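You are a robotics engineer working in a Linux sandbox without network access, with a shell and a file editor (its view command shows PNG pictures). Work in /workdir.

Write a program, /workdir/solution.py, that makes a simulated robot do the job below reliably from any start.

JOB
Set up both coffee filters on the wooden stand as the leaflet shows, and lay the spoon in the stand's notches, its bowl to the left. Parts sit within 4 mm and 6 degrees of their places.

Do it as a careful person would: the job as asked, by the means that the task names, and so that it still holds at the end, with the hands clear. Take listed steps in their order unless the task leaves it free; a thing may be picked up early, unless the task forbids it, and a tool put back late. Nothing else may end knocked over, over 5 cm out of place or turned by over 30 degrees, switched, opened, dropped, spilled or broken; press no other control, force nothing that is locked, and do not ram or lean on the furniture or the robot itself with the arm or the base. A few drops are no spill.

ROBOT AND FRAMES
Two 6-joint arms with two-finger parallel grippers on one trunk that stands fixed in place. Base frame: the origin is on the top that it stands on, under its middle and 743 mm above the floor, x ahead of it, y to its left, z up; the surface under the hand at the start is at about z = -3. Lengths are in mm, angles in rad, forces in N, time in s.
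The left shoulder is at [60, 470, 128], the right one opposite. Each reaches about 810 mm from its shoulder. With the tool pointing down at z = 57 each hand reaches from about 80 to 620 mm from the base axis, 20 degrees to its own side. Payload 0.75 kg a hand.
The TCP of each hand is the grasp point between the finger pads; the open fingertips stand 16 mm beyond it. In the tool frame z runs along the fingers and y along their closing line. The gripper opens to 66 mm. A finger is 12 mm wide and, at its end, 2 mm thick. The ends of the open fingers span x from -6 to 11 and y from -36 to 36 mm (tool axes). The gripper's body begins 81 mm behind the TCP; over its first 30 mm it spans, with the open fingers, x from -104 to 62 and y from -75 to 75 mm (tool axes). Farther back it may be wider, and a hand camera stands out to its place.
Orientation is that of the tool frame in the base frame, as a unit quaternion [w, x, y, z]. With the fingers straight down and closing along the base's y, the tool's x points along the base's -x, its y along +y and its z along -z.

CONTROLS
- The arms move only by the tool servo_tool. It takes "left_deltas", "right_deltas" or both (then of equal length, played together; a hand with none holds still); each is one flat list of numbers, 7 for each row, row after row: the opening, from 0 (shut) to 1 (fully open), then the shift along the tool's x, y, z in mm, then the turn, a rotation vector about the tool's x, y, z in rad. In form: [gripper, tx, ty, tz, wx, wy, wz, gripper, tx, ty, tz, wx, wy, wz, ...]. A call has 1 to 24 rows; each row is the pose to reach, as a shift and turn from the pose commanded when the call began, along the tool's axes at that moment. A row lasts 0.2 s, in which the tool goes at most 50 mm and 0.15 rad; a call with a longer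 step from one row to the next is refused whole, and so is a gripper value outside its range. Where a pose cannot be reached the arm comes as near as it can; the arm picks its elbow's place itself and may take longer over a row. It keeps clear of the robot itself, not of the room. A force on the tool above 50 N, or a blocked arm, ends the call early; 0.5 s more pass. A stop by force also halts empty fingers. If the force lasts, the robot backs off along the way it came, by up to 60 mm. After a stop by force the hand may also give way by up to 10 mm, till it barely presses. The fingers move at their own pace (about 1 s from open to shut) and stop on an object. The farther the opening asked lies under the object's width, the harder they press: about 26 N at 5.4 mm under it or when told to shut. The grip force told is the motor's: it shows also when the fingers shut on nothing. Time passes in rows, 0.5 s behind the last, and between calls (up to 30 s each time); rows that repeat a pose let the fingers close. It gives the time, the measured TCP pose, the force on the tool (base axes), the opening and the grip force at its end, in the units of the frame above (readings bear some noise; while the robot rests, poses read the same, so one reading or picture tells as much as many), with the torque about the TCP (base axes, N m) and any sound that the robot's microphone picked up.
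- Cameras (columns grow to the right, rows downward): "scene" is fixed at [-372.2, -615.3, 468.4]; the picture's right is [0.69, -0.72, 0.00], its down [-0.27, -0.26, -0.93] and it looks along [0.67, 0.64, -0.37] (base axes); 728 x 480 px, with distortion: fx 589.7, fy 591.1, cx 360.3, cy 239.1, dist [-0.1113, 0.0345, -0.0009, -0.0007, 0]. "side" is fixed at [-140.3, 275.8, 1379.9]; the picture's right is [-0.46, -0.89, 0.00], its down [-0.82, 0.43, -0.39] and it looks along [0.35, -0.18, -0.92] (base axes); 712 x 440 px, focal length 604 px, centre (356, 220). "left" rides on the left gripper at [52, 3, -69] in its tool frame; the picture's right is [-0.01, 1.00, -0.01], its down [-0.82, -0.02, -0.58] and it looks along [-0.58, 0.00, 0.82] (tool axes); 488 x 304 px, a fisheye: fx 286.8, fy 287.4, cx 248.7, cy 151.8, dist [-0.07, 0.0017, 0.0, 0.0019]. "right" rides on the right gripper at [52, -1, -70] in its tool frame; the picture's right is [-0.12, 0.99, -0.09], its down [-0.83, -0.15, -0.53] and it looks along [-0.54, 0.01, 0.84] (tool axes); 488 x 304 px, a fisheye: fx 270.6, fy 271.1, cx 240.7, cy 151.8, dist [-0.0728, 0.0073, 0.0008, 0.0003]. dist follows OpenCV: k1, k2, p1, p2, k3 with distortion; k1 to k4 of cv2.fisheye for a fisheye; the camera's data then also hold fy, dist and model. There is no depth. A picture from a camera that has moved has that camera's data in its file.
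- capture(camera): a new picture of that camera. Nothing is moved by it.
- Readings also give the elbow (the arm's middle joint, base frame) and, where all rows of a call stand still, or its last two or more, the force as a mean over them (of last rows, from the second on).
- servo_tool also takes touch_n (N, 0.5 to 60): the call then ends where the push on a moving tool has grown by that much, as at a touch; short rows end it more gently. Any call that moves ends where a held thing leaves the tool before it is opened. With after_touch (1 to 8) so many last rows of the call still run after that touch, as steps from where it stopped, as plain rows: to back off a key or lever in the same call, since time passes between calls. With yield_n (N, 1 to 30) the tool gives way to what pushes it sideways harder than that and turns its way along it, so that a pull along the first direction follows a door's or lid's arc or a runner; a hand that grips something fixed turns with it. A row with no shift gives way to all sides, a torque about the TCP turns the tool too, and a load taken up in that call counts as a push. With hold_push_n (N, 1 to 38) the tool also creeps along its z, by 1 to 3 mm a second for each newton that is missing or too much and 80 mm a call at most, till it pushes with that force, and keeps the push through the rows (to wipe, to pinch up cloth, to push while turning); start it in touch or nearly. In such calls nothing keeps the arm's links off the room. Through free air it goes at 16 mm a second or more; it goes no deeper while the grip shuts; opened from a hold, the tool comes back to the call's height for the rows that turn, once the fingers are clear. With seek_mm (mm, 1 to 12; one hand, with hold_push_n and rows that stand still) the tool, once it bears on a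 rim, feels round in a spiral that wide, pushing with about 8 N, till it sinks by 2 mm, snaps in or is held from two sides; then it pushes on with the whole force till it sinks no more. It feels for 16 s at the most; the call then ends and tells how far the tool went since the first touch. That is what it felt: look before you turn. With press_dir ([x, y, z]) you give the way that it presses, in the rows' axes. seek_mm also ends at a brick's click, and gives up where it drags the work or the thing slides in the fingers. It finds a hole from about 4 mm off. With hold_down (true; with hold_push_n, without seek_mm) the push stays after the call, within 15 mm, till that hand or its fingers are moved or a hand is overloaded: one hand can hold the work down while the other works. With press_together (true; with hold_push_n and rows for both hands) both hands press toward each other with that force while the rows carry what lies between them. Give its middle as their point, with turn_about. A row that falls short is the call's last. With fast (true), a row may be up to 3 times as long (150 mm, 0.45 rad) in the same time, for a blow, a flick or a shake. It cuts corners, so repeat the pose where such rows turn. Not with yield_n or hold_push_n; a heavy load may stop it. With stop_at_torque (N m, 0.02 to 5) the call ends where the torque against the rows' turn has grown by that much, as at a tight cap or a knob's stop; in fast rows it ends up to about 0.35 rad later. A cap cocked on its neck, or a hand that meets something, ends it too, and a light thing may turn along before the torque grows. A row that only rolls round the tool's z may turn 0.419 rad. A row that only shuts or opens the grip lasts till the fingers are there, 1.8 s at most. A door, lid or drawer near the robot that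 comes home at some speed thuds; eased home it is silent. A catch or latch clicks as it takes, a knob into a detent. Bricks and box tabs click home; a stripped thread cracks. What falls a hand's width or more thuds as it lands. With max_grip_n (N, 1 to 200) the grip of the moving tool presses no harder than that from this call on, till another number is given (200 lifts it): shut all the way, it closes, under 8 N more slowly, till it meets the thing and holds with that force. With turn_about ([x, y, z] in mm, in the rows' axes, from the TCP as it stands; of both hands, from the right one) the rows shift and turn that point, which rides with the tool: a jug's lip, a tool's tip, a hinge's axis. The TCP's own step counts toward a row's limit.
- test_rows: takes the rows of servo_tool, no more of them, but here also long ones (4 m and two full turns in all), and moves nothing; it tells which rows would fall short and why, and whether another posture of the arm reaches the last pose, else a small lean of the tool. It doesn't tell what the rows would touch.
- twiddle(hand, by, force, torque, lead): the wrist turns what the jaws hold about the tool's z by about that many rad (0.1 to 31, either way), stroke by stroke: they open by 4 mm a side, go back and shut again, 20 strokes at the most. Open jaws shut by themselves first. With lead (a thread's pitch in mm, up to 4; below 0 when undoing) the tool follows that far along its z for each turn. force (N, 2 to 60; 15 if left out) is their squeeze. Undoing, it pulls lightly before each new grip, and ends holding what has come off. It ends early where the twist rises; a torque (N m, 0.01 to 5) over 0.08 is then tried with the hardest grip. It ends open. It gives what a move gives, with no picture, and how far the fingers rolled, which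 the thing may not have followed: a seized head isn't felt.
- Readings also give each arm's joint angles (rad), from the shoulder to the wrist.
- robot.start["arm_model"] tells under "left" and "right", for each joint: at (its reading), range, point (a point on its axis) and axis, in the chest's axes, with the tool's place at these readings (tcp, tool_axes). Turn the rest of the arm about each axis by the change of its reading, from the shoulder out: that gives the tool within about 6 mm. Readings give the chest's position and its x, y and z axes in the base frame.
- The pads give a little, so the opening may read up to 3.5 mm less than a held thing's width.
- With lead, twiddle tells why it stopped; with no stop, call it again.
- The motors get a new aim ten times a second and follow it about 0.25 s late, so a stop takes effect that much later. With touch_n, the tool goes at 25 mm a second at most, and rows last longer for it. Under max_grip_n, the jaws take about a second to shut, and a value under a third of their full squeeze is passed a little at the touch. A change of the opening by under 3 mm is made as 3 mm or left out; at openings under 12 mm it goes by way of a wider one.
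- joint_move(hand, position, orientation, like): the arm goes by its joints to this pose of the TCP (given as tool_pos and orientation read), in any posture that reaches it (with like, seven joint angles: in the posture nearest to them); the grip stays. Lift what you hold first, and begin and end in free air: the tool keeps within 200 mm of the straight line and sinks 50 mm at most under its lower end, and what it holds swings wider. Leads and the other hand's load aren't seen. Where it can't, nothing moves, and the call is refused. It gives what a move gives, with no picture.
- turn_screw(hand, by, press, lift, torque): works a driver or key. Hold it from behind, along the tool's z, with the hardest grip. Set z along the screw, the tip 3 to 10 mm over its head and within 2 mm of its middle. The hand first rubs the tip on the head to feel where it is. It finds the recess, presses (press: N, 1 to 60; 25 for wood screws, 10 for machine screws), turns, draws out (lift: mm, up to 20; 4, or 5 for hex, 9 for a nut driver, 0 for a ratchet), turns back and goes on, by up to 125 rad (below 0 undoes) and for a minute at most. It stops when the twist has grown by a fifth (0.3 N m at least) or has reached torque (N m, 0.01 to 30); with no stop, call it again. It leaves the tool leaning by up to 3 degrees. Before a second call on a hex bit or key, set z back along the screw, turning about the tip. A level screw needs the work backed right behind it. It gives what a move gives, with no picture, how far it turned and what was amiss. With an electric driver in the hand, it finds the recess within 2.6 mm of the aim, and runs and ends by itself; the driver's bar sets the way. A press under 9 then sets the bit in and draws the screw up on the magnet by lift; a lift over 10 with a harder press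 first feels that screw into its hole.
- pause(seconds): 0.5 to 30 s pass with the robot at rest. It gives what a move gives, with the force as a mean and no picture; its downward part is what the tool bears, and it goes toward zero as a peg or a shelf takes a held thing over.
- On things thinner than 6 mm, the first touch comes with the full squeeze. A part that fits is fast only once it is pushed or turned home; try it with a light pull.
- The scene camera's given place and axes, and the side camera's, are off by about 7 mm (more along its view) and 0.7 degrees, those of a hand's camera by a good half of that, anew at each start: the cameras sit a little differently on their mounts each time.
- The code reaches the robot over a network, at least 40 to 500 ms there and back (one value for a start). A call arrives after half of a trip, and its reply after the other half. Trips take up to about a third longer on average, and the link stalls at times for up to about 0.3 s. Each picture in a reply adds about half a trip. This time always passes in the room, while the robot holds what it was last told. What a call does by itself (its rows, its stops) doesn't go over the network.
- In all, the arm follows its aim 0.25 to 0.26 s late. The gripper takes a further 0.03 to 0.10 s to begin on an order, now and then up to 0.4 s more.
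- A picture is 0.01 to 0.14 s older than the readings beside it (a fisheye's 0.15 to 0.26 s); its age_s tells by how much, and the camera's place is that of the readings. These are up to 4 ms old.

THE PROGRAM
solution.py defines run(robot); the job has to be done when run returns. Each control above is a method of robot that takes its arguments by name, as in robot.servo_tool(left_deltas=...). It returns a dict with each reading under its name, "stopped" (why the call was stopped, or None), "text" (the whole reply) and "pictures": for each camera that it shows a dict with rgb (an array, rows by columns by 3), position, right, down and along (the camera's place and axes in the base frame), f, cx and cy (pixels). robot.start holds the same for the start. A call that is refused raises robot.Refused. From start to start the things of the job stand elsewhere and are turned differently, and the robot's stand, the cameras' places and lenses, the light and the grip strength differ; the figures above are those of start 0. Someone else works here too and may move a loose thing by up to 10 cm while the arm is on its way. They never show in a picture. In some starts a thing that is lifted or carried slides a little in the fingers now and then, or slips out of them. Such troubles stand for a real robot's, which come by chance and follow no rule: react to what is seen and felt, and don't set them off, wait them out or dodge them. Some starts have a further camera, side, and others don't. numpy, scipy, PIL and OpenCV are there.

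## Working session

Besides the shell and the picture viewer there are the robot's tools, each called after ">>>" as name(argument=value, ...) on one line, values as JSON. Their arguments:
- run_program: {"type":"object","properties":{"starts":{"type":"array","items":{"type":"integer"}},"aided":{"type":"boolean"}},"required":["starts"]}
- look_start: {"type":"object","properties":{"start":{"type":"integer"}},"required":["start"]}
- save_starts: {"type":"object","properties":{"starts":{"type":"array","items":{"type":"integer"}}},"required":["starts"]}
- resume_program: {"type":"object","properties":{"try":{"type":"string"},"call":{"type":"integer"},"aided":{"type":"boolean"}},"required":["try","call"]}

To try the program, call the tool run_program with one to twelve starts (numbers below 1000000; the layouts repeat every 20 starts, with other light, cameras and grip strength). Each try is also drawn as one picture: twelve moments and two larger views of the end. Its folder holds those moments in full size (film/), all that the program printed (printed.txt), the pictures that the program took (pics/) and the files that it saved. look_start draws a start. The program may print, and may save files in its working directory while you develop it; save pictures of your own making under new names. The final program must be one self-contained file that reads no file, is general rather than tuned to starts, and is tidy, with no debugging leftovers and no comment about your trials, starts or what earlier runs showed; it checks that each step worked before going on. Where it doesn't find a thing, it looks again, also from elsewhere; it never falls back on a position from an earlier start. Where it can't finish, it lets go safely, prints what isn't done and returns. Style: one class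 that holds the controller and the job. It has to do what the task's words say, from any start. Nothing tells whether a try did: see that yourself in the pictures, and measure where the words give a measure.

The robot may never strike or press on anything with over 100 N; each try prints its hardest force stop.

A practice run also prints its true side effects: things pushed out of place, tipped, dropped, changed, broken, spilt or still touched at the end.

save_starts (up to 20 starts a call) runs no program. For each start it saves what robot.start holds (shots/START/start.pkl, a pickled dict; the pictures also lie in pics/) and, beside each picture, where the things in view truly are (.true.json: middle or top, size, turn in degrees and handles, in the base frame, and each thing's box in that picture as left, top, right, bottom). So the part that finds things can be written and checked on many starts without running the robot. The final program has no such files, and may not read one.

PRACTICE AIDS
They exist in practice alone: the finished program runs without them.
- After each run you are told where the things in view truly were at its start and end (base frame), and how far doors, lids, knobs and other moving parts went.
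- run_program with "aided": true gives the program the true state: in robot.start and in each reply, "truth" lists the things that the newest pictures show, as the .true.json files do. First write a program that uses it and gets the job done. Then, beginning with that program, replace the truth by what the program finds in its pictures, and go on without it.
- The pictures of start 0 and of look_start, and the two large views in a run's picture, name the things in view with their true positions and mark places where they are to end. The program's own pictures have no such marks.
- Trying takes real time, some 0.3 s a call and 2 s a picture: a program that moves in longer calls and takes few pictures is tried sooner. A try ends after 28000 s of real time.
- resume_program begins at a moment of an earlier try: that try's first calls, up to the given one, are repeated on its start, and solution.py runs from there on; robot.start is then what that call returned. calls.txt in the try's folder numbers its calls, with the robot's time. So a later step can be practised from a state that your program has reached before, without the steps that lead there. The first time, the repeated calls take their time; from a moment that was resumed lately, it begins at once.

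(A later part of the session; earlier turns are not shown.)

View /workdir/tmp/m.png

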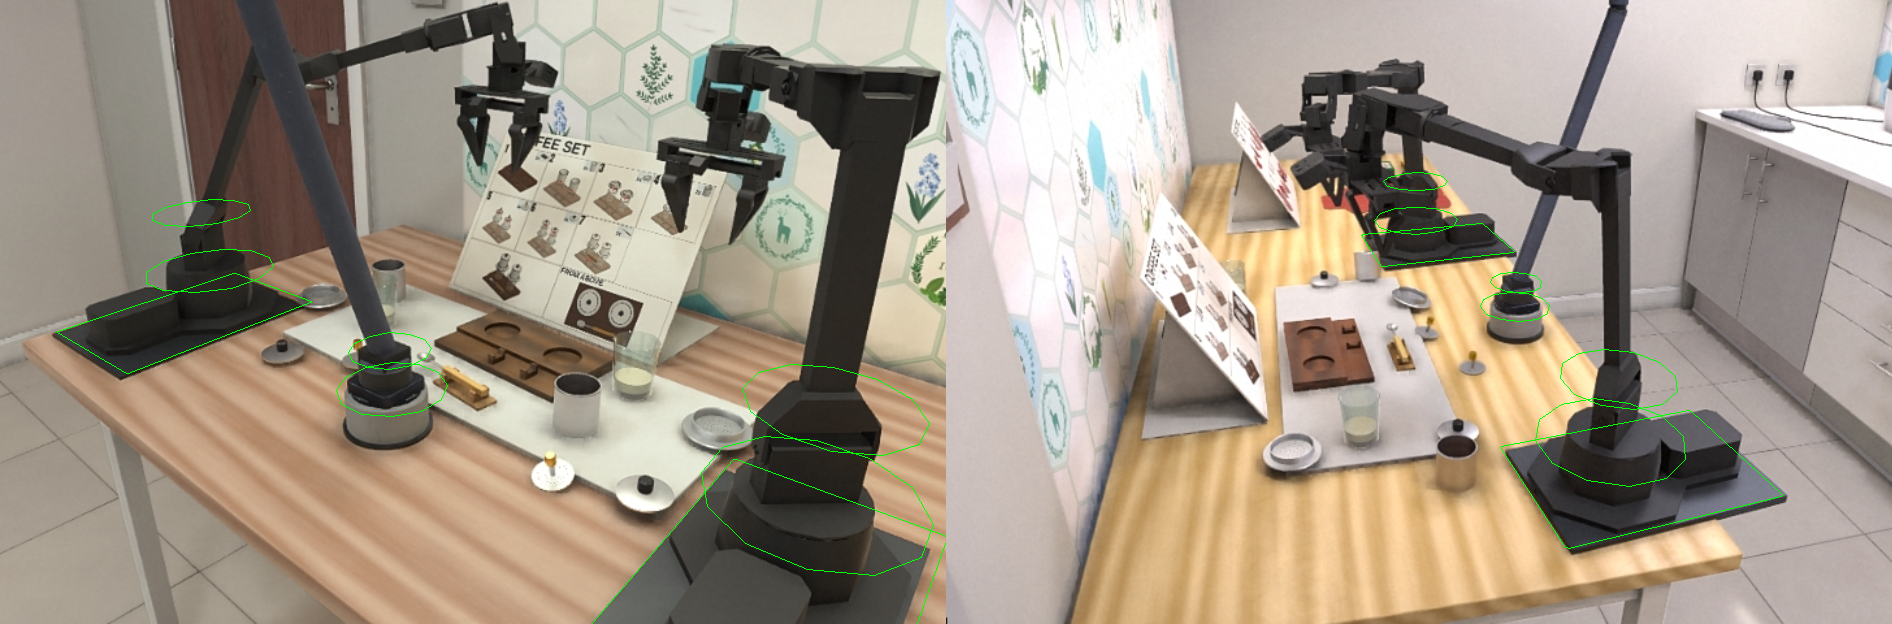

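```bash
cd /workdir && cat mk && wc src/*.py && cat src/10_head.py src/20_geo.py
```

```text
#!/bin/bash
# ./mk [hook files] : builds main.py (with #DEV lines), final.py (without) and solution.py (main + hooks, or final)
cd /workdir; cat src/*.py > main.py; grep -v '#DEV' main.py > final.py
if [ $# -gt 0 ]; then cat main.py "$@" > solution.py; else cp final.py solution.py; fi
python3 -c "import ast;ast.parse(open('solution.py').read());ast.parse(open('final.py').read())"
   53   509  2891 src/10_head.py
  222  1068  9271 src/20_geo.py
  254  1805 13247 src/30_fit.py
  152  1095  8751 src/35_find.py
  104   755  6733 src/40_cal.py
  140  1005  7291 src/50_plan.py
  110   600  5387 src/70_ctl.py
 1035  6837 53571 total
"""Set up two drip coffee filters and their spoon on the wooden stand.

The arms first photograph the table and calibrate themselves from those pictures.
Every thing is then found, grasped, set down and checked by fitting its known edges
to pictures of the hand cameras. Lengths are in mm, angles in rad, poses are 4 x 4.
"""
from functools import cache
from itertools import combinations, product
from types import SimpleNamespace as Record

import cv2
import numpy as np
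from numpy.linalg import inv, norm
from scipy import fft, ndimage, sparse
from scipy.sparse.csgraph import connected_components
from scipy.spatial.transform import Rotation

DEG = np.pi / 180
X, Y, Z = np.eye(3)

# The robot.
MOVING_JOINTS = [0, 1, 3, 4, 5, 6]
JOINT_PLAY = np.array([0.12, 0.75, 0.5, 0.17, 0.27, 0.3]) * DEG  # lag by friction, each way
TOOL_DOWN = np.diag([-1.0, 1.0, -1.0, 1.0])
FINGERTIP = np.array([3.0, 0.0, 16.0])
# Cuts through a finger: z, x from, x to, and y from, y to counted from the pad's end.
FINGER = np.array([[16, -1.8, 7.8, 0, 2.3], [6, -6.3, 9.7, 1.4, 7], [-4, -10.8, 11.6, 2.8, 11.7],
                   [-14, -15.3, 13.4, 4.2, 16.3], [-25, -20.2, 15.5, 5.8, 21.5],
                   [-31, -23, 18, 6, 24], [-38, -27, 23, 6.5, 26], [-46, -30, 27, 7, 28],
                   [-58, -26, 24, 7, 28], [-75, -24, 20, 7, 30]])
# The rest of the hand, as boxes in the tool's frame: rail, two cameras, wrist.
HAND = [((-32, 25), (-75, 75), (-99, -75)), ((30, 62), (-14, 14), (-92, -68)),
        ((-104, -32), (-25, 25), (-135, -95)), ((-35, 35), (-35, 35), (-230, -110))]
FULL_OPENING = 66.0
# Expected errors of an arm: joint zeros, base turn and shift, camera turn and shift.
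ARM_SPREAD = np.r_[np.array([1.3, 0.2, 0.25, 3, 2.2, 2.5]) * DEG,
                   [0.15 * DEG] * 3, [1.6] * 3, [0.2 * DEG] * 3, [0.2] * 3]
VIEW_SPREAD = np.r_[[0.04 * DEG] * 3, [0.2] * 3]  # of one picture's camera pose
PIXEL = 1 / 280  # the angle that a pixel spans
# Survey poses: bearing, distance, height, twist and pitch, for the right arm, in degrees and mm.
SURVEY = [(55, 440, 260, -20, 0), (65, 440, 230, -60, 0), (65, 440, 250, -85, 15),
          (60, 220, 280, -30, 12), (15, 340, 280, -60, 25), (35, 320, 220, 0, -15),
          (30, 220, 280, 30, 12), (0, 280, 280, 60, 12), (0, 460, 280, 90, 25),
          (5, 450, 280, 80, 5), (60, 280, 280, 120, 25), (60, 340, 280, 90, 25),
          (60, 400, 280, 60, 0), (60, 280, 280, 60, 12), (45, 280, 280, 30, 12)]

# The things, at their usual size.
RECESSES = np.array([[-56.0, 18, 10], [56, 18, 10]])
# The part of the table that is searched: its corner, the size of a cell and the cells each way.
MAP_CORNER, MAP_CELL, MAP_SIZE = np.array([-130.0, -640]), 2.0, (400, 640)
BOARD = 9.5  # thickness of the board under the stand
LIKE = 0.72  # least likeness at which a thing counts as seen
HOVER = 22.0  # how far over a thing free travel ends


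# ---------------------------------------------------------------- poses and kinematics

def pose(turn=(0, 0, 0), shift=(0, 0, 0)):
    """Poses from rotation vectors and positions."""
    turn, shift = np.broadcast_arrays(np.asarray(turn, float), np.asarray(shift, float))
    result = np.tile(np.eye(4), turn.shape[:-1] + (1, 1))
    matrices = Rotation.from_rotvec(turn.reshape(-1, 3).copy()).as_matrix()
    result[..., :3, :3] = matrices.reshape(turn.shape + (3,))
    result[..., :3, 3] = shift
    return result


def turn_of(poses):
    """Rotation vectors of poses."""
    vectors = Rotation.from_matrix(poses[..., :3, :3].reshape(-1, 3, 3)).as_rotvec()
    return vectors.reshape(poses.shape[:-2] + (3,))


def moved(poses, shift):
    """Poses shifted along the base's axes."""
    return pose(shift=shift) @ poses


def about(point, motion):
    """The motion, with its turn made about the point."""
    return pose(shift=point) @ motion @ pose(shift=-np.asarray(point))


def transform(poses, points):
    return points @ np.swapaxes(poses[..., :3, :3], -1, -2) + poses[..., None, :3, 3]


def unit(vectors):
    return vectors / np.maximum(norm(vectors, axis=-1, keepdims=True), 1e-12)


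def wrap(angle):
    return (angle + np.pi) % (2 * np.pi) - np.pi


def bearing(vectors):
    return np.arctan2(vectors[..., 1], vectors[..., 0])


def tilt_of(frame):
    return np.arccos(np.clip(frame[2, 2], -1, 1))


def forward(arm, joints):
    """Tool poses of the nominal arm, and how they turn and shift with each joint."""
    turns = pose(arm.axes * (joints - arm.at)[..., None])
    links = about(arm.points, turns)
    frame, axes, points = np.tile(np.eye(4), joints.shape[:-1] + (1, 1)), [], []
    for j in range(6):
        axes.append(frame[..., :3, :3] @ arm.axes[j])
        points.append(frame[..., :3, :3] @ arm.points[j] + frame[..., :3, 3])
        frame = frame @ links[..., j, :, :]
    tool, axes, points = frame @ arm.tool, np.stack(axes, -2), np.stack(points, -2)
    twists = np.concatenate([axes, np.cross(axes, tool[..., None, :3, 3] - points)], -1)
    return tool, np.swapaxes(twists, -1, -2)


def backward(arm, tools, guess):
    """Joint angles of the nominal arm for tool poses, and which of them were found."""
    joints = np.array(np.broadcast_to(guess, tools.shape[:-2] + (6,)))
    weight = np.array([200.0, 200, 200, 1, 1, 1])
    for _ in range(20):
        reached, jacobian = forward(arm, joints)
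        error = weight * np.concatenate([turn_of(tools @ inv(reached)),
                                         (tools - reached)[..., :3, 3]], -1)
        found = np.abs(error).max(-1) < 0.02
        if found.all():
            break
        rows = np.swapaxes(jacobian, -1, -2) * weight
        normal = rows @ np.swapaxes(rows, -1, -2) + 10 * np.eye(6)
        step = np.linalg.solve(normal, rows @ error[..., None])[..., 0]
        joints += step / np.maximum(1, 2 * np.abs(step).max(-1, keepdims=True))
    return joints, found


def base_error(arm):
    return about(arm.points[0], pose(arm.errors[6:9], arm.errors[9:12]))


def tool_at(arm, joints):
    """Where the tool truly is at these joint readings."""
    return base_error(arm) @ forward(arm, joints + arm.errors[:6])[0]


def camera_on_tool(arm):
    return about(FINGERTIP, pose(arm.errors[12:15], arm.errors[15:])) @ arm.mount


def to_polar(arm, tools):
    """Tool poses as bearing and distance from the shoulder, height, twist and two leans."""
    outward = tools[..., :3, 3] - arm.points[1]
    level = tools @ TOOL_DOWN
    heading = np.arctan2(level[..., 1, 0] - level[..., 0, 1], level[..., 0, 0] + level[..., 1, 1])
    lean = turn_of(pose(-heading[..., None] * Z) @ level)
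    return np.stack([bearing(outward), norm(outward[..., :2], axis=-1), tools[..., 2, 3],
                     wrap(heading - bearing(outward)), lean[..., 0], lean[..., 1]], -1)


def from_polar(arm, polar):
    angle, distance, height, twist, roll, pitch = np.moveaxis(np.asarray(polar)[..., None], -2, 0)
    place = arm.points[1] * (X + Y) + distance * (np.cos(angle) * X + np.sin(angle) * Y) + height * Z
    return pose((angle + twist) * Z, place) @ pose(roll * X + pitch * Y) @ TOOL_DOWN


def joints_for(arm, tools):
    """Joint readings that truly bring the tool to these poses, and their room to the limits."""
    nominal = inv(base_error(arm)) @ tools
    polar = to_polar(arm, nominal)
    guess = np.tile([0, 0.2, 1.5, 0, 1.4, 0], tools.shape[:-2] + (1,))
    guess[..., 0], guess[..., 5] = -arm.side * polar[..., 0], arm.side * polar[..., 3]
    joints, found = backward(arm, nominal, guess)
    joints -= arm.errors[:6]
    room = np.minimum(joints - arm.limits[:, 0], arm.limits[:, 1] - joints).min(-1)
    return joints, np.where(found, room, -1.0)


def read_tool(reading, name):
    w, x, y, z = reading[name + "_orientation"]
    return pose(Rotation.from_quat([x, y, z, w]).as_rotvec(), reading[name + "_tool_pos"])


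def read_camera(picture):
    axes = np.transpose([picture["right"], picture["down"], picture["along"]])
    return pose(Rotation.from_matrix(axes).as_rotvec(), picture["position"])


def make_arm(start, name):
    model, chest = start["arm_model"][name], np.array(start["chest position"])
    at, limits, points, axes = (np.array(model[key], float)[MOVING_JOINTS]
                                for key in ("at", "range", "point", "axis"))
    limits += [0.05, -0.05]
    limits[[2, 4], 0] = 0.5, 0.3  # keep elbow and wrist bent
    turn = Rotation.from_matrix(np.transpose(model["tool_axes"])).as_rotvec()
    return Record(name=name, side=1 if name == "left" else -1, at=at, limits=limits,
                  points=points + chest, axes=unit(axes), tool=pose(turn, model["tcp"] + chest),
                  mount=inv(read_tool(start, name)) @ read_camera(start["pictures"][name]),
                  errors=np.zeros(len(ARM_SPREAD)), joints=at.copy(), lead=np.zeros(6),
                  opening=FULL_OPENING, width=start[name + "_gripper_width"], load=None, parked=False)


# ---------------------------------------------------------------- hand cameras

def distortion(lens, angle):
    return 1 + sum(k * angle ** (2 * n + 2) for n, k in enumerate(lens.dist))


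def project(lens, camera, points):
    """Pixels of points, given in the same frame as the camera's pose."""
    local = (points - camera[:3, 3]) @ camera[:3, :3]
    angle = np.minimum(np.arctan2(norm(local[..., :2], axis=-1), local[..., 2]), 1.5)
    return unit(local[..., :2]) * (angle * distortion(lens, angle))[..., None] * lens.focal + lens.centre


def sight_lines(lens, pixels):
    """Unit vectors in the camera's frame through the pixels."""
    flat = (pixels - lens.centre) / lens.focal
    angle = radius = norm(flat, axis=-1, keepdims=True)
    for _ in range(8):
        angle = radius / distortion(lens, angle)
    return np.concatenate([unit(flat) * np.sin(angle), np.cos(angle)], -1)


def sample(image, pixels, mode=cv2.INTER_LINEAR):
    """The image at a two-dimensional array of pixels; zero outside."""
    return cv2.remap(image, pixels.astype(np.float32), None, mode)


def finger_corners(width):
    """Corners of the cuts through both fingers, as finger x cut x corner x 3."""
    return np.array([[[(x, side * (width / 2 + 0.15 + y), z) for x in (x0, x1) for y in (y0, y1)]
                      for z, x0, x1, y0, y1 in FINGER] for side in (-1, 1)])


def free_pixels(view):
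    """The part of a picture that the fingers and the lens's rim leave free."""
    rows, columns = view.tone.shape[:2]
    free = np.zeros((rows, columns), np.uint8)
    cv2.circle(free, (columns // 2, rows // 2), int(0.53 * columns), 1, -1)
    for finger in project(view.lens, camera_on_tool(view.arm), finger_corners(view.width)):
        for cuts in zip(finger, finger[1:]):
            cv2.fillConvexPoly(free, cv2.convexHull(np.vstack(cuts).round().astype(np.int32)), 0)
    return cv2.erode(free, np.ones((9, 9)), borderValue=0)


def edge_field(tone):
    """Each pixel's edge direction as a doubled angle, of length 1 on clear edges and 0 on none."""
    smooth = cv2.GaussianBlur(tone, (0, 0), 0.6)
    across, down = (cv2.Scharr(smooth, -1, *order, scale=1 / 32) for order in ((1, 0), (0, 1)))
    strength = (across ** 2 + down ** 2).sum(2) + 0.015 ** 2
    return np.dstack([(down ** 2 - across ** 2).sum(2), -2 * (across * down).sum(2)]) / strength[..., None]


def doubled(directions):
    x, y = directions[..., 0], directions[..., 1]
    return np.stack([x * x - y * y, 2 * x * y], -1)


def make_view(arm, picture):
    lens = Record(focal=np.array([picture["f"], picture["fy"]]), dist=picture["dist"],
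                  centre=np.array([picture["cx"], picture["cy"]]))
    view = Record(arm=arm, lens=lens, width=arm.width, hiders=[], rgb=picture["rgb"],
                  tone=np.sqrt(picture["rgb"].astype(np.float32) / 255),
                  joints=backward(arm, read_camera(picture) @ inv(arm.mount), arm.joints)[0])
    view.free = free_pixels(view)
    view.field = edge_field(view.tone) * view.free[..., None]
    place_view(view)
    return view


def place_view(view):
    view.tool = tool_at(view.arm, view.joints)
    view.camera = view.tool @ camera_on_tool(view.arm)


HEADINGS = pose(np.arange(0, 360, 15)[:, None] * DEG * Z)
```

```bash
cd /workdir && cat src/30_fit.py
```

```text
# ---------------------------------------------------------------- shapes of the things
# A shape gives the edges that an eye sees, as rows of a point and a direction in the
# thing's own frame. That frame lies in the middle of the thing's underside.

def line(start, end, count, trim=0.1):
    start, end = np.array(start, float), np.array(end, float)
    share = np.linspace(trim, 1 - trim, count)[:, None]
    return np.c_[start + share * (end - start), np.tile(unit(end - start), (count, 1))]


def ring(eye, radius, height, count=48, facing=0, outside=None, inside=None):
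    """A level circle: all of it, its near or far half, or what shows past another circle."""
    angle = np.arange(count) * 2 * np.pi / count
    outward = np.c_[np.cos(angle), np.sin(angle), 0 * angle]
    points = radius * outward + height * Z
    sight = unit(eye - points)
    seen = facing * (sight * outward).sum(1) >= 0.02 * abs(facing)
    for other, sign in ((outside, 1), (inside, -1)):
        if other:
            passing = points + sight * (other[1] - height) / np.maximum(sight[:, 2:], 0.01)
            seen &= sign * (norm(passing[:, :2], axis=1) - other[0]) > 1
    return np.c_[points, np.cross(Z, outward)][seen]


def flanks(eye, low_radius, low, high_radius, high, count):
    """The two outlines of an upright cone."""
    radius = low_radius + (high_radius - low_radius) * (eye[2] - low) / (high - low)
    if radius > 0.8 * norm(eye[:2]):
        return np.zeros((0, 6))
    angles = bearing(eye) + np.array([-1, 1]) * np.arccos(radius / norm(eye[:2]))
    return np.vstack([line(low_radius * way + low * Z, high_radius * way + high * Z, count, 0.15)
                      for way in np.c_[np.cos(angles), np.sin(angles), [0, 0]]])


def unhidden(eye, edges, boxes):
    sight = eye - edges[:, :3] + 1e-9
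    seen = np.ones(len(edges), bool)
    for low, high in np.array(boxes, float):
        passing = np.stack([low + 0.15 - edges[:, :3], high - 0.15 - edges[:, :3]]) / sight
        seen &= passing.max(0).min(1) < np.maximum(passing.min(0).max(1), 0)
    return edges[seen]


def glass_shape(eye):
    return [ring(eye, 29, 72, 40), ring(eye, 26.8, 72, 40), ring(eye, 24, 0, facing=1),
            flanks(eye, 24, 0, 29, 72, 10), ring(eye, 23.3, 22.7, 96), ring(eye, 22.1, 9, 32, facing=1)]


def plate_shape(eye):
    return [ring(eye, 41, 7.5, 96, outside=(30, 19)), ring(eye, 30, 19, 28), ring(eye, 28.3, 19, 28),
            ring(eye, 30, 8.3, 28, facing=1), ring(eye, 28.3, 9, 28, inside=(28.3, 19))]


def cup_shape(eye):
    return [ring(eye, 24.9, 56), ring(eye, 27, 55.7), ring(eye, 26.5, 0, facing=1),
            flanks(eye, 26.5, 0, 26.5, 56, 10), ring(eye, 24.6, 19, inside=(24.9, 56))]


def disc_shape(eye):
    return [ring(eye, 22.5, 1.8, outside=(8, 25)), ring(eye, 5.7, 31.5, 16, facing=-1),
            ring(eye, 5.7, 19, 16, facing=1), flanks(eye, 6, 20, 6, 30, 3)]


def lid_shape(eye):
    return [ring(eye, 29.5, 9.2, 64, facing=-1, outside=(9, 21)), ring(eye, 29.5, 7.5, 64, facing=1),
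            ring(eye, 7.5, 25, 20, facing=-1), ring(eye, 7.7, 13.4, 20, facing=1),
            flanks(eye, 7.9, 14, 7.9, 23, 3)]


def stand_shape(eye):
    edges = [line((-110, v, z), (110, v, z), 30, 0.02)
             for v, z in ((-65, 0), (-65, 10), (-22, 10), (-22, 16), (65, 16), (65, 0))]
    for u in (-110, 110):
        edges += [line((u, -65, 0), (u, 65, 0), 20), line((u, -65, 10), (u, -22, 10), 8),
                  line((u, -22, 16), (u, 65, 16), 14)]
    boxes = [((-110, -65, 0), (110, 65, 10)), ((-110, -22, 0), (110, 65, 16))]
    for u in (-4, 54):
        boxes += [((u - 5, near, 0), (u + 5, far, top))
                  for near, far, top in ((-59, -35, 17.5), (-59, -56, 23.5), (-38, -35, 23.5))]
        for side in (-1, 1):
            edges += [line((u + 5 * side, -59, 10), (u + 5 * side, -35, 10), 6)]
            edges += [line((u - 5, 12 * side - 47, z), (u + 5, 12 * side - 47, z), 3, 0.2)
                      for z in (10, 23.5)]
    recesses = [circle + np.r_[middle, 0, 0, 0] for middle in RECESSES * (X + Y)
                for circle in (ring(eye - middle, 26, 16, 40), ring(eye - middle, 26, 10, 40, inside=(24.5, 16)))]
    return [unhidden(eye, np.vstack(edges), boxes), *recesses]


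def bar_outline(eye, middle, half, rounding, counts):
    """The outline of a box with rounded edges."""
    middle, half, edges = np.array(middle, float), np.array(half, float), []
    for axis, count in zip(np.eye(3), counts):
        for side in (-1, 1) if abs(unit(eye - middle) @ axis) < 0.9 else ():
            corner = middle
            for _ in range(2):
                outward = side * unit(np.cross(axis, eye - corner))
                corner = middle + np.sign(outward) * (half - rounding) + rounding * outward
            edges.append(line(corner - axis * half, corner + axis * half, count, 0.06 + 0.6 / count))
    return edges


def spoon_shape(eye):
    bowl = ring(eye, 1, 6, 28) * (14.9, 10.2, 1, 14.9, 10.2, 1)
    return [*bar_outline(eye, (0, 0, 5), (39.9, 5, 5), 2, (24, 5)),
            *bar_outline(eye, (-52, 0, 6), (11, 1.6, 1.6), 1.6, (6,)),
            np.c_[bowl[:, :3] - 80 * X, unit(bowl[:, 3:])]]


def leaflet_shape(eye):
    return [line((side, 0, 0), (side, 0, 300), 40, 0.03) for side in (-210, 210)]


def finger_shape(eye):
    return [line(np.multiply(start, (1, side, 1)) - FINGERTIP, np.multiply(end, (1, side, 1)) - FINGERTIP,
                 count, 1.2 / count)
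            for side in (-1, 1)
            for start, end, count in (((7.8, 35.4, 16), (15.5, 54.6, -25), 16),
                                      ((7.8, 33.15, 16), (-1.8, 33.15, 16), 5),
                                      ((-1.8, 33.15, 16), (-20.2, 38.95, -25), 16))]


def tube(inner, outer, low, high):
    return 0, 0, 0, 0, inner or -outer, outer, low, high


def block(x, y, half_length, half_width, low, high):
    rounding = min(4, half_length, half_width)
    return x, y, half_length - rounding, half_width - rounding, -rounding, rounding, low, high


def kind(name, shape, solids, **traits):
    solids = np.array(solids, float)
    angles = (np.arange(12) + 0.5) * 30 * DEG
    hull = np.array([(*(solid[:2] + np.sign(way) * solid[2:4] + way * solid[5]), z) for solid in solids
                     for way in np.c_[np.cos(angles), np.sin(angles)] for z in solid[6:]])
    return Record(name=name, shape=shape, solids=solids, hull=hull, **traits)


# middle: height of most edges; clarity: usual agreement of its edges with a picture;
# grip: where the fingertips hold it; width: how wide it is there; gape: opening to take it;
# rests: its height over the part beneath; sink: how deep it goes into that part.
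STAND = kind("stand", stand_shape,
             [block(0, 0, 111, 66, 0, 10), block(0, 21.5, 111, 44, 0, 16),
              block(-4, -47, 5, 12, 0, 23.5), block(54, -47, 5, 12, 0, 23.5)],
             round=False, middle=10, clarity=0.78, grip=(-4, -47, 12), width=24, gape=34, sink=0)
GLASS = kind("glass", glass_shape, [tube(0, 26, 0, 25), tube(23.5, 27.5, 25, 50), tube(25.5, 29, 50, 72)],
             round=True, middle=45, clarity=0.57, grip=(0, 0, 58), width=56, gape=72, rests=0, sink=6)
PLATE = kind("plate", plate_shape, [tube(0, 25, 0, 9), tube(0, 41, 6, 8.5), tube(28.3, 30, 8, 19)],
             round=True, middle=12, clarity=0.78, grip=(0, 29.2, 11.5), width=1.7, gape=24, rests=66, sink=6)
CUP = kind("cup", cup_shape, [tube(0, 26.5, 0, 19), tube(24.8, 27, 0, 56)],
           round=True, middle=45, clarity=0.73, grip=(0, 0, 42), width=53, gape=72, rests=9, sink=10)
DISC = kind("press disc", disc_shape, [tube(0, 22.5, 0, 2), tube(0, 3, 0, 19), tube(0, 6, 19, 32)],
            round=True, middle=5, clarity=0.82, grip=(0, 0, 22.5), width=12, gape=32, rests=19, sink=37)
LID = kind("lid", lid_shape, [tube(0, 23, 0, 12), tube(0, 29.5, 6, 10), tube(0, 8, 12, 25)],
           round=True, middle=10, clarity=0.87, grip=(0, 0, 16), width=16, gape=36, rests=50, sink=6)
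SPOON = kind("spoon", spoon_shape,
             [block(0, 0, 40, 5, 0, 10), block(-52, 0, 14, 2, 4, 8), block(-80, 0, 15, 10, 3, 8)],
             round=False, middle=5, clarity=0.75, grip=(-8, 0, 2.5), width=10, gape=28, sink=6)
LEAFLET = kind("leaflet", leaflet_shape, [block(0, 60, 212, 66, -20, 310)])
SPOON_REST = kind("spoon rest", None, [block(0, 0, 45, 16, -13, -9), block(-29, 0, 5, 12, -13, 6),
                                       block(29, 0, 5, 12, -13, 6)])
ROOM = kind("table and wall", None, [block(0, 0, 1500, 1500, -100, 5), block(0, 300, 1500, 100, 0, 1000)])
TRUNK = kind("trunk", None, [tube(0, 66, -20, 60), tube(0, 48, 60, 110), tube(0, 32, 110, 700)])
SHOULDER = kind("shoulder", None, [block(-50, 0, 162, 110, -20, 20), tube(0, 100, 0, 85), tube(0, 75, 0, 180)])
STACK = [GLASS, PLATE, CUP, DISC, LID]


def clearance(thing, points):
    """How far the points are from the thing; below zero inside it."""
    local = transform(inv(thing.frame), points)[..., None, :] / thing.scale
    solids = thing.kind.solids
    radius = norm(np.maximum(np.abs(local[..., :2] - solids[:, :2]) - solids[:, 2:4], 0), axis=-1)
    aside = np.maximum(solids[:, 4] - radius, radius - solids[:, 5])
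    above = np.maximum(solids[:, 6] - local[..., 2], local[..., 2] - solids[:, 7])
    gaps = np.hypot(np.maximum(aside, 0), np.maximum(above, 0)) + np.minimum(np.maximum(aside, above), 0)
    return gaps.min(-1) * thing.scale


def gap_to(things, points):
    """How near each set of points comes to the things, up to 25 mm."""
    gaps = np.full(points.shape[:-1], 25.0)
    for thing in things:
        hull = transform(thing.frame, thing.scale * thing.kind.hull)
        near = ((points > hull.min(0) - 27) & (points < hull.max(0) + 27)).all(-1)
        gaps[near] = np.minimum(gaps[near], clearance(thing, points[near]))
    return gaps.min(-1)


def middle_of(thing):
    return thing.frame[:3, 3] + thing.frame[:3, 2] * thing.kind.middle * thing.scale


def changed(record, **changes):
    return Record(**{**vars(record), **changes})


# ---------------------------------------------------------------- fitting shapes to pictures

def find_edges(tone, pixels, normals, reach):
    """How far along each normal the strongest edge lies, and its contrast."""
    steps = np.arange(-reach - 1, reach + 1.01, 0.25)
    track, along = pixels[:, None] + normals[:, None] * steps[:, None], normals[:, None, ::-1] * (1, -1)
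    profile = sum(sample(tone, track + k * along, cv2.INTER_CUBIC) for k in (-1, 0, 1)) / 3
    slope = norm(profile[:, 6:] - profile[:, :-6], axis=2)
    best = slope[:, 1:-1].argmax(1) + 1
    before, peak, after = (slope[np.arange(len(best)), best + k] for k in (-1, 0, 1))
    true_peak = (peak >= before) & (peak >= after)
    between = 0.125 * (before - after) / np.minimum(before - 2 * peak + after, -1e-9)
    return steps[best + 3] + between * true_peak, peak * true_peak


def drawn_edges(view, thing):
    """The thing's edges that a view should show: points, pixels and normals in the picture."""
    eye = (inv(thing.frame) @ view.camera)[:3, 3] / thing.scale
    edges = np.vstack(thing.kind.shape(eye))
    points = transform(thing.frame, thing.scale * edges[:, :3])
    pixels, ahead = project(view.lens, view.camera,
                            np.stack([points, points + 0.1 * edges[:, 3:] @ thing.frame[:3, :3].T]))
    seen = sample(view.free, pixels[None], cv2.INTER_NEAREST)[0] > 0
    if view.hiders:
        sight = unit(view.camera[:3, 3] - points)[:, None] * np.arange(4, 130, 4)[:, None]
        seen &= gap_to(view.hiders, points[:, None] + sight) > 0.7
    return points[seen], pixels[seen], unit(ahead - pixels)[seen, ::-1] * (1, -1)


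def fit(thing, views, spread, reaches, wobble=VIEW_SPREAD):
    """The thing, moved onto its edges in the views.

    spread tells how far it may turn, shift and grow; wobble how far each camera may be off.
    """
    start, thing = thing, Record(**vars(thing))
    change = np.zeros(7)
    for reach in reaches:
        normal, pull = np.diag(1 / np.square(spread)), -change / np.square(spread)
        for view in views:
            points, pixels, normals = drawn_edges(view, thing)
            if len(points) < 12:
                continue
            offsets, contrast = find_edges(view.tone, pixels, normals, reach)
            weights = (np.minimum(contrast / 0.06, 1) / (1 + (3 * offsets / reach) ** 2) / max(0.5, reach / 3)) ** 2
            shifted = project(view.lens, view.camera, points[:, None] + 0.01 * np.eye(3))
            slopes = ((shifted - pixels[:, None]) * normals[:, None]).sum(2) / 0.01
            levers = points - thing.frame[:3, 3]
            rows = np.c_[np.cross(levers, slopes), slopes, (levers * slopes).sum(1),
                         np.cross(points - view.camera[:3, 3], slopes), slopes, offsets]
            sums = rows.T @ (rows * weights[:, None])
            sums -= sums[:, 7:13] @ np.linalg.solve(sums[7:13, 7:13] + np.diag(1 / wobble ** 2), sums[7:13])
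            normal, pull = normal + sums[:7, :7], pull + sums[:7, 13]
        change += np.linalg.solve(normal, pull)
        thing.frame = about(start.frame[:3, 3], pose(change[:3], change[3:6])) @ start.frame
        thing.scale = start.scale * (1 + change[6])
    return thing
```

```bash
cd /workdir && cat src/35_find.py src/40_cal.py
```

```text
def agreement(thing, views, blur=0.0, motions=np.eye(4)[None]):
    """How well the thing's edges, under each motion, run along edges of the views (1 at best)."""
    total, count = np.zeros(len(motions)), 0
    for view in views:
        points, _, normals = drawn_edges(view, thing)
        if len(points) < 12:
            continue
        every = 2 if blur else 1
        sigma = blur / PIXEL / norm(points.mean(0) - view.camera[:3, 3])
        field = cv2.GaussianBlur(view.field, (0, 0), sigma) if blur else view.field
        pixels = project(view.lens, view.camera, transform(motions, points[::every]))
        total += (sample(field, pixels) * -doubled(normals[::every])).sum((1, 2))
        count += pixels.shape[1]
    return total / max(count, 40)


def search(thing, views, spread, tries=200):
    """The best of many poses round the thing's, drawn ever closer to the better ones."""
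    random, blur = np.random.default_rng(0), max(spread[3:6].max() / 3, 0.7)
    changes, best = np.zeros((1, 7)), thing
    for share in (1, 0.5, 0.3, 0.15):
        changes = np.r_[changes, random.choice(changes, tries) + share * spread * random.normal(size=(tries, 7))]
        rigid = about(middle_of(thing), pose(changes[:, :3], changes[:, 3:6])) @ thing.frame
        scales = thing.scale * (1 + changes[:, 6])
        grown = rigid.copy()
        grown[:, :3, :3] *= (scales / best.scale)[:, None, None]
        order = np.argsort(-agreement(best, views, blur * share ** 0.5, grown @ inv(best.frame)))
        best, changes = changed(thing, frame=rigid[order[0]], scale=scales[order[0]]), changes[order[:12]]
    return best


def views_of(thing, views, count=7):
    """The views that show most of the thing, and from nearest."""
    worth = np.array([len(drawn_edges(view, thing)[0]) / norm(middle_of(thing) - view.camera[:3, 3]) ** 2
                      for view in views])
    return [views[n] for n in np.argsort(-worth)[:count] if worth[n] > 0]


# ---------------------------------------------------------------- finding things on the table

def level_field(views, height):
    """The edges on which the views agree at this height, as seen from above."""
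    cells = [8 * np.arange(count // 8) + 3.5 for count in MAP_SIZE]
    flat = np.stack(np.meshgrid(*cells), -1) * MAP_CELL + MAP_CORNER
    points = np.dstack([flat, np.full(flat.shape[:2], height)])
    total, weights = 0, 0.3
    for view in views:
        sight = view.camera[:3, 3] - points
        pixels = cv2.resize(project(view.lens, view.camera, points).astype(np.float32), MAP_SIZE)
        weight = unit(sight)[..., 2] ** 2 * np.minimum(1, 350 / norm(sight, axis=2))
        weight = cv2.resize(weight.astype(np.float32), MAP_SIZE) * sample(view.free, pixels)
        total, weights = total + edge_field(sample(view.tone, pixels)) * weight[..., None], weights + weight
    field = cv2.GaussianBlur(total / weights[..., None], (0, 0), 1)
    return fft.fft2(field[..., 0] + 1j * field[..., 1])


def likely_places(sort, levels, floors, scales, count):
    """Where the edges, seen from above, look most like a thing of this sort."""
    eyes = 300 * np.array([(0.5, 0.1, 1), (-0.1, 0.5, 1), (-0.5, -0.1, 1), (0.1, -0.5, 1)])
    edges = np.vstack([part for eye in eyes for part in sort.shape(eye)])
    versions = list(product([0] if sort.round else np.arange(0, 360, 6) * DEG, floors, scales))
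    best, chosen = np.full(MAP_SIZE[::-1], -1.0), np.zeros(MAP_SIZE[::-1], int)
    for n, (yaw, floor, scale) in enumerate(versions):
        points = transform(pose(yaw * Z, floor * Z), scale * edges[:, :3])
        ways = doubled(transform(pose(yaw * Z), edges[:, 3:])) @ (1, 1j)
        cells, heights, spectrum = np.round(points / MAP_CELL).astype(int), 6 * np.round(points[:, 2] / 6), 0
        for height in np.unique(heights[np.abs(ways) > 0.5]):
            pattern, here = np.zeros(best.shape, np.complex64), heights == height
            np.add.at(pattern, (cells[here, 1], cells[here, 0]), ways[here])
            spectrum = spectrum + levels(height) * fft.fft2(pattern).conj()
        score = fft.ifft2(spectrum).real / len(edges)
        chosen[score > best], best = n, np.maximum(best, score)
    peaks = np.argwhere(best == ndimage.maximum_filter(best, 15))
    places = []
    for row, column in sorted(peaks, key=lambda peak: -best[tuple(peak)])[:count]:
        yaw, floor, scale = versions[chosen[row, column]]
        frame = pose(yaw * Z, np.r_[MAP_CORNER + MAP_CELL * np.array([column, row]), floor])
        places.append(Record(kind=sort, frame=frame, scale=scale))
        places[-1].first = best[row, column]  #DEV
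    return places


def doubt(tilt=0.0, yaw=0.0, aside=0.0, height=0.0, size=0.0):
    """How far a thing may be off, in degrees, mm and as a share of its size."""
    return np.array([tilt * DEG, tilt * DEG, yaw * DEG, aside, aside, height, size]) + 1e-6


def pin_down(guesses, views, spread):
    """The thing where the views show it near one of the guesses, with how like itself it looks."""
    best, views = changed(guesses[0], likeness=0.0), views_of(guesses[0], views)
    for guess in guesses if views else ():
        found = fit(search(guess, views, spread), views, spread, (3, 2.5, 2, 1.5, 1.2))
        found.likeness = agreement(found, views)[0] / found.kind.clarity
        best = found if found.likeness > best.likeness else best
    return best


def tilts(thing, angle):
    """The thing as it stands, and leaning to six sides."""
    turns = [angle * DEG * (np.cos(way) * X + np.sin(way) * Y) for way in np.arange(6) * 60 * DEG]
    return [thing] + [changed(thing, frame=frame) for frame in about(middle_of(thing), pose(turns)) @ thing.frame]


def find_stand(views, levels):
    found = [pin_down([place, changed(place, frame=place.frame @ pose(np.pi * Z))], views, doubt(0.5, 2, 3, 4, 0.02))
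             for place in likely_places(STAND, levels, [4], [0.95, 1, 1.05], 3)]
    return max(found, key=lambda stand: stand.likeness)


def find_parts(wanted, views, levels, stand, known, fixtures):
    """Parts of the wanted sorts that the views show, apart from the known things."""
    def is_new(thing, others):
        return all(norm((middle_of(thing) - middle_of(other))[:2]) > 35 for other in others)

    def is_missing(sort, others):
        return sum(other.kind is sort for other in others) < sum(other is sort for other in wanted)

    places, found, parts = [], [], []
    for sort in (sort for sort in STACK + [SPOON] if is_missing(sort, [])):
        floors = stand.frame[2, 3] + np.array([-9, 0, 14] if sort.round else [0, 13])
        likely = likely_places(sort, levels, floors, [stand.scale], 16 if sort.round else 4)
        places += enumerate(place for place in likely if gap_to(fixtures, middle_of(place)[None] + 15 * Z) > 0)
    # A glass's faint edges fit other round things too, so glasses are looked for last.
    for _, place in sorted(places, key=lambda entry: (entry[1].kind is GLASS, entry[0])):
        sure = [part for part in found if part.likeness > 0.92]
        if is_new(place, known + sure) and (is_missing(place.kind, sure) or place.kind is GLASS):
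            found.append(pin_down(tilts(place, 17), views, doubt(5, 0, 4, 4)) if place.kind.round
                         else pin_down([place], views, doubt(2, 3, 3, 3)))
    find_parts.info = found  #DEV
    for part in sorted(found, key=lambda part: -part.likeness * (0.72 if part.kind is GLASS else 1)):
        if part.likeness > LIKE and is_new(part, known + parts) and is_missing(part.kind, parts):
            parts.append(part)
    return parts


def find_leaflet(views, points, stand):
    """The leaflet's face: the plane of the printed features, then its outline."""
    table = stand.frame[2, 3] - BOARD
    points = points[(points[:, 0] > stand.frame[0, 3] + 70) & (points[:, 2] > table + 15) & (points[:, 2] < 280)]
    rows, weights = np.c_[np.ones(len(points)), points[:, 1], points[:, 2] - table], np.ones(len(points))
    for tolerance in np.geomspace(40, 3, 12):
        plane = np.linalg.lstsq(rows * weights[:, None], points[:, 0] * weights, rcond=None)[0]
        weights = 1 / (1 + ((rows @ plane - points[:, 0]) / tolerance) ** 2)
    middle = np.percentile(points[weights > 0.5, 1], [5, 95]).mean()
    along = unit(np.array([plane[1], 1, 0]))
    frame = pose(bearing(-along) * Z, (plane[0] + plane[1] * middle, middle, table)) @ pose(-np.arctan(plane[2]) * X)
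    leaflet = Record(kind=LEAFLET, frame=frame, scale=1.0)
    shifts = pose(shift=np.arange(-80, 81, 2)[:, None] * along)
    find_leaflet.info = agreement(leaflet, views, 2, shifts), np.arctan(plane[2]) / DEG, (weights > .5).mean()  #DEV
    return changed(leaflet, frame=shifts[agreement(leaflet, views, 2, shifts).argmax()] @ frame)


# ---------------------------------------------------------------- calibration

def fit_mount(arm, views):
    """Correct the camera's place on the hand by the outline of the open fingers."""
    tone = np.sqrt(np.mean([view.rgb for view in views], 0, np.float32) / 255)
    mean = Record(lens=views[0].lens, camera=arm.mount, tone=tone, free=np.ones(tone.shape[:2], np.uint8))
    fingers = Record(kind=Record(shape=finger_shape), frame=pose(shift=FINGERTIP), scale=1.0)
    fingers = fit(fingers, [mean], np.r_[[0.15 * DEG] * 3, 3, 3, 3, 1e-6],
                  (24, 20, 16, 12, 8, 6, 4, 3, 2, 2, 1.5, 1.5), VIEW_SPREAD / 100)
    arm.mount = pose(shift=FINGERTIP) @ inv(fingers.frame) @ arm.mount


def match_features(views):
    """Features seen in three views or more, as view, feature and sight line of each sighting."""
    sift = cv2.SIFT_create(contrastThreshold=0.02, enable_precise_upscale=True)
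    rays, looks, pairs = [], [], []
    for view in views:
        marks, look = sift.detectAndCompute(cv2.cvtColor(view.rgb, cv2.COLOR_RGB2GRAY), view.free)
        look = np.ones((0, 128)) if look is None else look
        rays.append(sight_lines(view.lens, np.reshape([mark.pt for mark in marks], (-1, 2))))
        looks.append(np.sqrt(look / look.sum(1, keepdims=True)))
    first = np.cumsum([0] + [len(look) for look in looks])
    for i, j in combinations([n for n, look in enumerate(looks) if len(look) >= 12], 2):
        alike = looks[i] @ looks[j].T
        best, (second, nearest) = alike.argmax(1), 1 - np.partition(alike, -2)[:, -2:].T
        here = np.flatnonzero((nearest < 0.6 * second) & (alike.argmax(0)[best] == np.arange(len(best))))
        one, other = views[i].camera, views[j].camera
        skew = np.cross(rays[i][here] @ one[:3, :3].T, rays[j][best[here]] @ other[:3, :3].T)
        here = here[np.abs(skew @ unit((one - other)[:3, 3])) < 0.15]
        if len(here) >= 12:
            flat = [ray[:, :2] / ray[:, 2:] for ray in (rays[i][here], rays[j][best[here]])]
            agree = cv2.findEssentialMat(*flat, np.eye(3), cv2.RANSAC, 0.999, PIXEL)[1]
            if agree is not None and agree.sum() >= 12:
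                here = here[agree[:, 0] > 0]
                pairs.extend(zip(first[i] + here, first[j] + best[here]))
    links = sparse.coo_matrix((np.ones(len(pairs)), np.reshape(pairs, (-1, 2)).T), (first[-1],) * 2)
    feature = connected_components(links, directed=False)[1]
    keep = np.bincount(feature)[feature] >= 3
    return (np.repeat(np.arange(len(views)), np.diff(first))[keep],
            np.unique(feature[keep], return_inverse=True)[1], np.vstack(rays)[keep])


def camera_slopes(arms, views):
    """How each view's camera turns and shifts with each error of the arms."""
    slopes = np.zeros((len(views), 6, len(arms), len(ARM_SPREAD)))
    for a, arm in enumerate(arms):
        own = [n for n, view in enumerate(views) if view.arm is arm]
        joints = np.array([views[n].joints for n in own])
        cameras = tool_at(arm, joints) @ camera_on_tool(arm)
        for k, step in enumerate(1e-5 * np.eye(len(ARM_SPREAD))):
            varied = Record(**{**vars(arm), "errors": arm.errors + step})
            after = tool_at(varied, joints) @ camera_on_tool(varied)
            slopes[own, :, a, k] = np.c_[turn_of(after @ inv(cameras)), (after - cameras)[:, :3, 3]] / 1e-5
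    return slopes.reshape(6 * len(views), -1)


def block_rows(blocks, columns, count):
    """A sparse matrix with one block in each row of blocks."""
    shape = len(blocks) * blocks.shape[1], count * blocks.shape[2]
    return sparse.bsr_matrix((blocks, columns, np.arange(len(blocks) + 1)), shape).tocsr()


def calibrate(arms, views):
    """Find the arms' errors by bundle adjustment; give the room's points that were fixed well."""
    seen_in, feature, rays = match_features(views)
    count = feature.max() + 1
    gather = sparse.csr_matrix((np.ones(len(feature)), (feature, np.arange(len(feature)))))
    sideways = unit(np.cross(rays, Y))
    across = np.stack([sideways, np.cross(rays, sideways)], 1)
    spread = np.r_[np.tile(ARM_SPREAD, len(arms)), np.tile(VIEW_SPREAD, len(views))]
    errors = np.concatenate([arm.errors for arm in arms] + [np.zeros(6 * len(views))])
    weights, distance = np.ones(len(rays)), np.full(len(rays), 400.0)
    for tolerance in np.maximum(0.6, 30 * 0.72 ** np.arange(24)):
        cameras = np.array([about(view.camera[:3, 3], pose(wobble[:3], wobble[3:])) @ view.camera
                            for view, wobble in zip(views, errors[-6 * len(views):].reshape(-1, 6))])
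        eyes, planes = cameras[seen_in, :3, 3], across @ np.swapaxes(cameras[seen_in, :3, :3], 1, 2)
        ahead = np.cross(planes[:, 0], planes[:, 1])
        for _ in range(2):
            stiff = (np.swapaxes(planes, 1, 2) @ planes + 1e-5 * np.eye(3)) * (weights / distance ** 2)[:, None, None]
            total = (gather @ stiff.reshape(-1, 9)).reshape(-1, 3, 3)
            guesses = (stiff @ (eyes + distance[:, None] * ahead)[..., None])[..., 0]
            points = np.linalg.solve(total, (gather @ guesses)[..., None])[..., 0]
            sight = points[feature] - eyes
            distance = np.clip(norm(sight, axis=1), 120, 5000)
            misses = (planes @ unit(sight)[..., None])[..., 0] / PIXEL
            weights = (1 + (norm(misses, axis=1) / tolerance) ** 2) ** -1.5
        trust = np.sqrt(weights)[:, None] / max(0.35, tolerance / 3)
        by_point = (planes / PIXEL - misses[..., None] * unit(sight)[:, None]) * (trust / distance[:, None])[..., None]
        by_camera = np.concatenate([np.cross(by_point, sight[:, None]), -by_point], 2)
        looseness = inv((gather @ (np.swapaxes(by_point, 1, 2) @ by_point).reshape(-1, 9)).reshape(-1, 3, 3) + 1e-6 * np.eye(3))
        rows = sparse.hstack([block_rows(by_camera, seen_in, len(views)), (misses * trust).reshape(-1, 1)]).tocsr()
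        coupling = rows.T @ block_rows(by_point, feature, count)
        sums = (rows.T @ rows - coupling @ block_rows(looseness, np.arange(count), count) @ coupling.T).toarray()
        slopes = np.c_[camera_slopes(arms, views), np.eye(6 * len(views))]
        errors = errors - np.linalg.solve(slopes.T @ sums[:-1, :-1] @ slopes + np.diag(spread ** -2),
                                          slopes.T @ sums[:-1, -1] + errors / spread ** 2)
        for arm, found in zip(arms, errors[:-6 * len(views)].reshape(len(arms), -1)):
            arm.errors = found
        for view in views:
            place_view(view)
    calibrate.info = seen_in, norm(misses, axis=1), inv(slopes.T @ sums[:-1, :-1] @ slopes + np.diag(spread ** -2)), errors  #DEV
    return points[(np.trace(looseness, axis1=1, axis2=2) < 25) & (gather @ (weights > 0.3) >= 3)]
```

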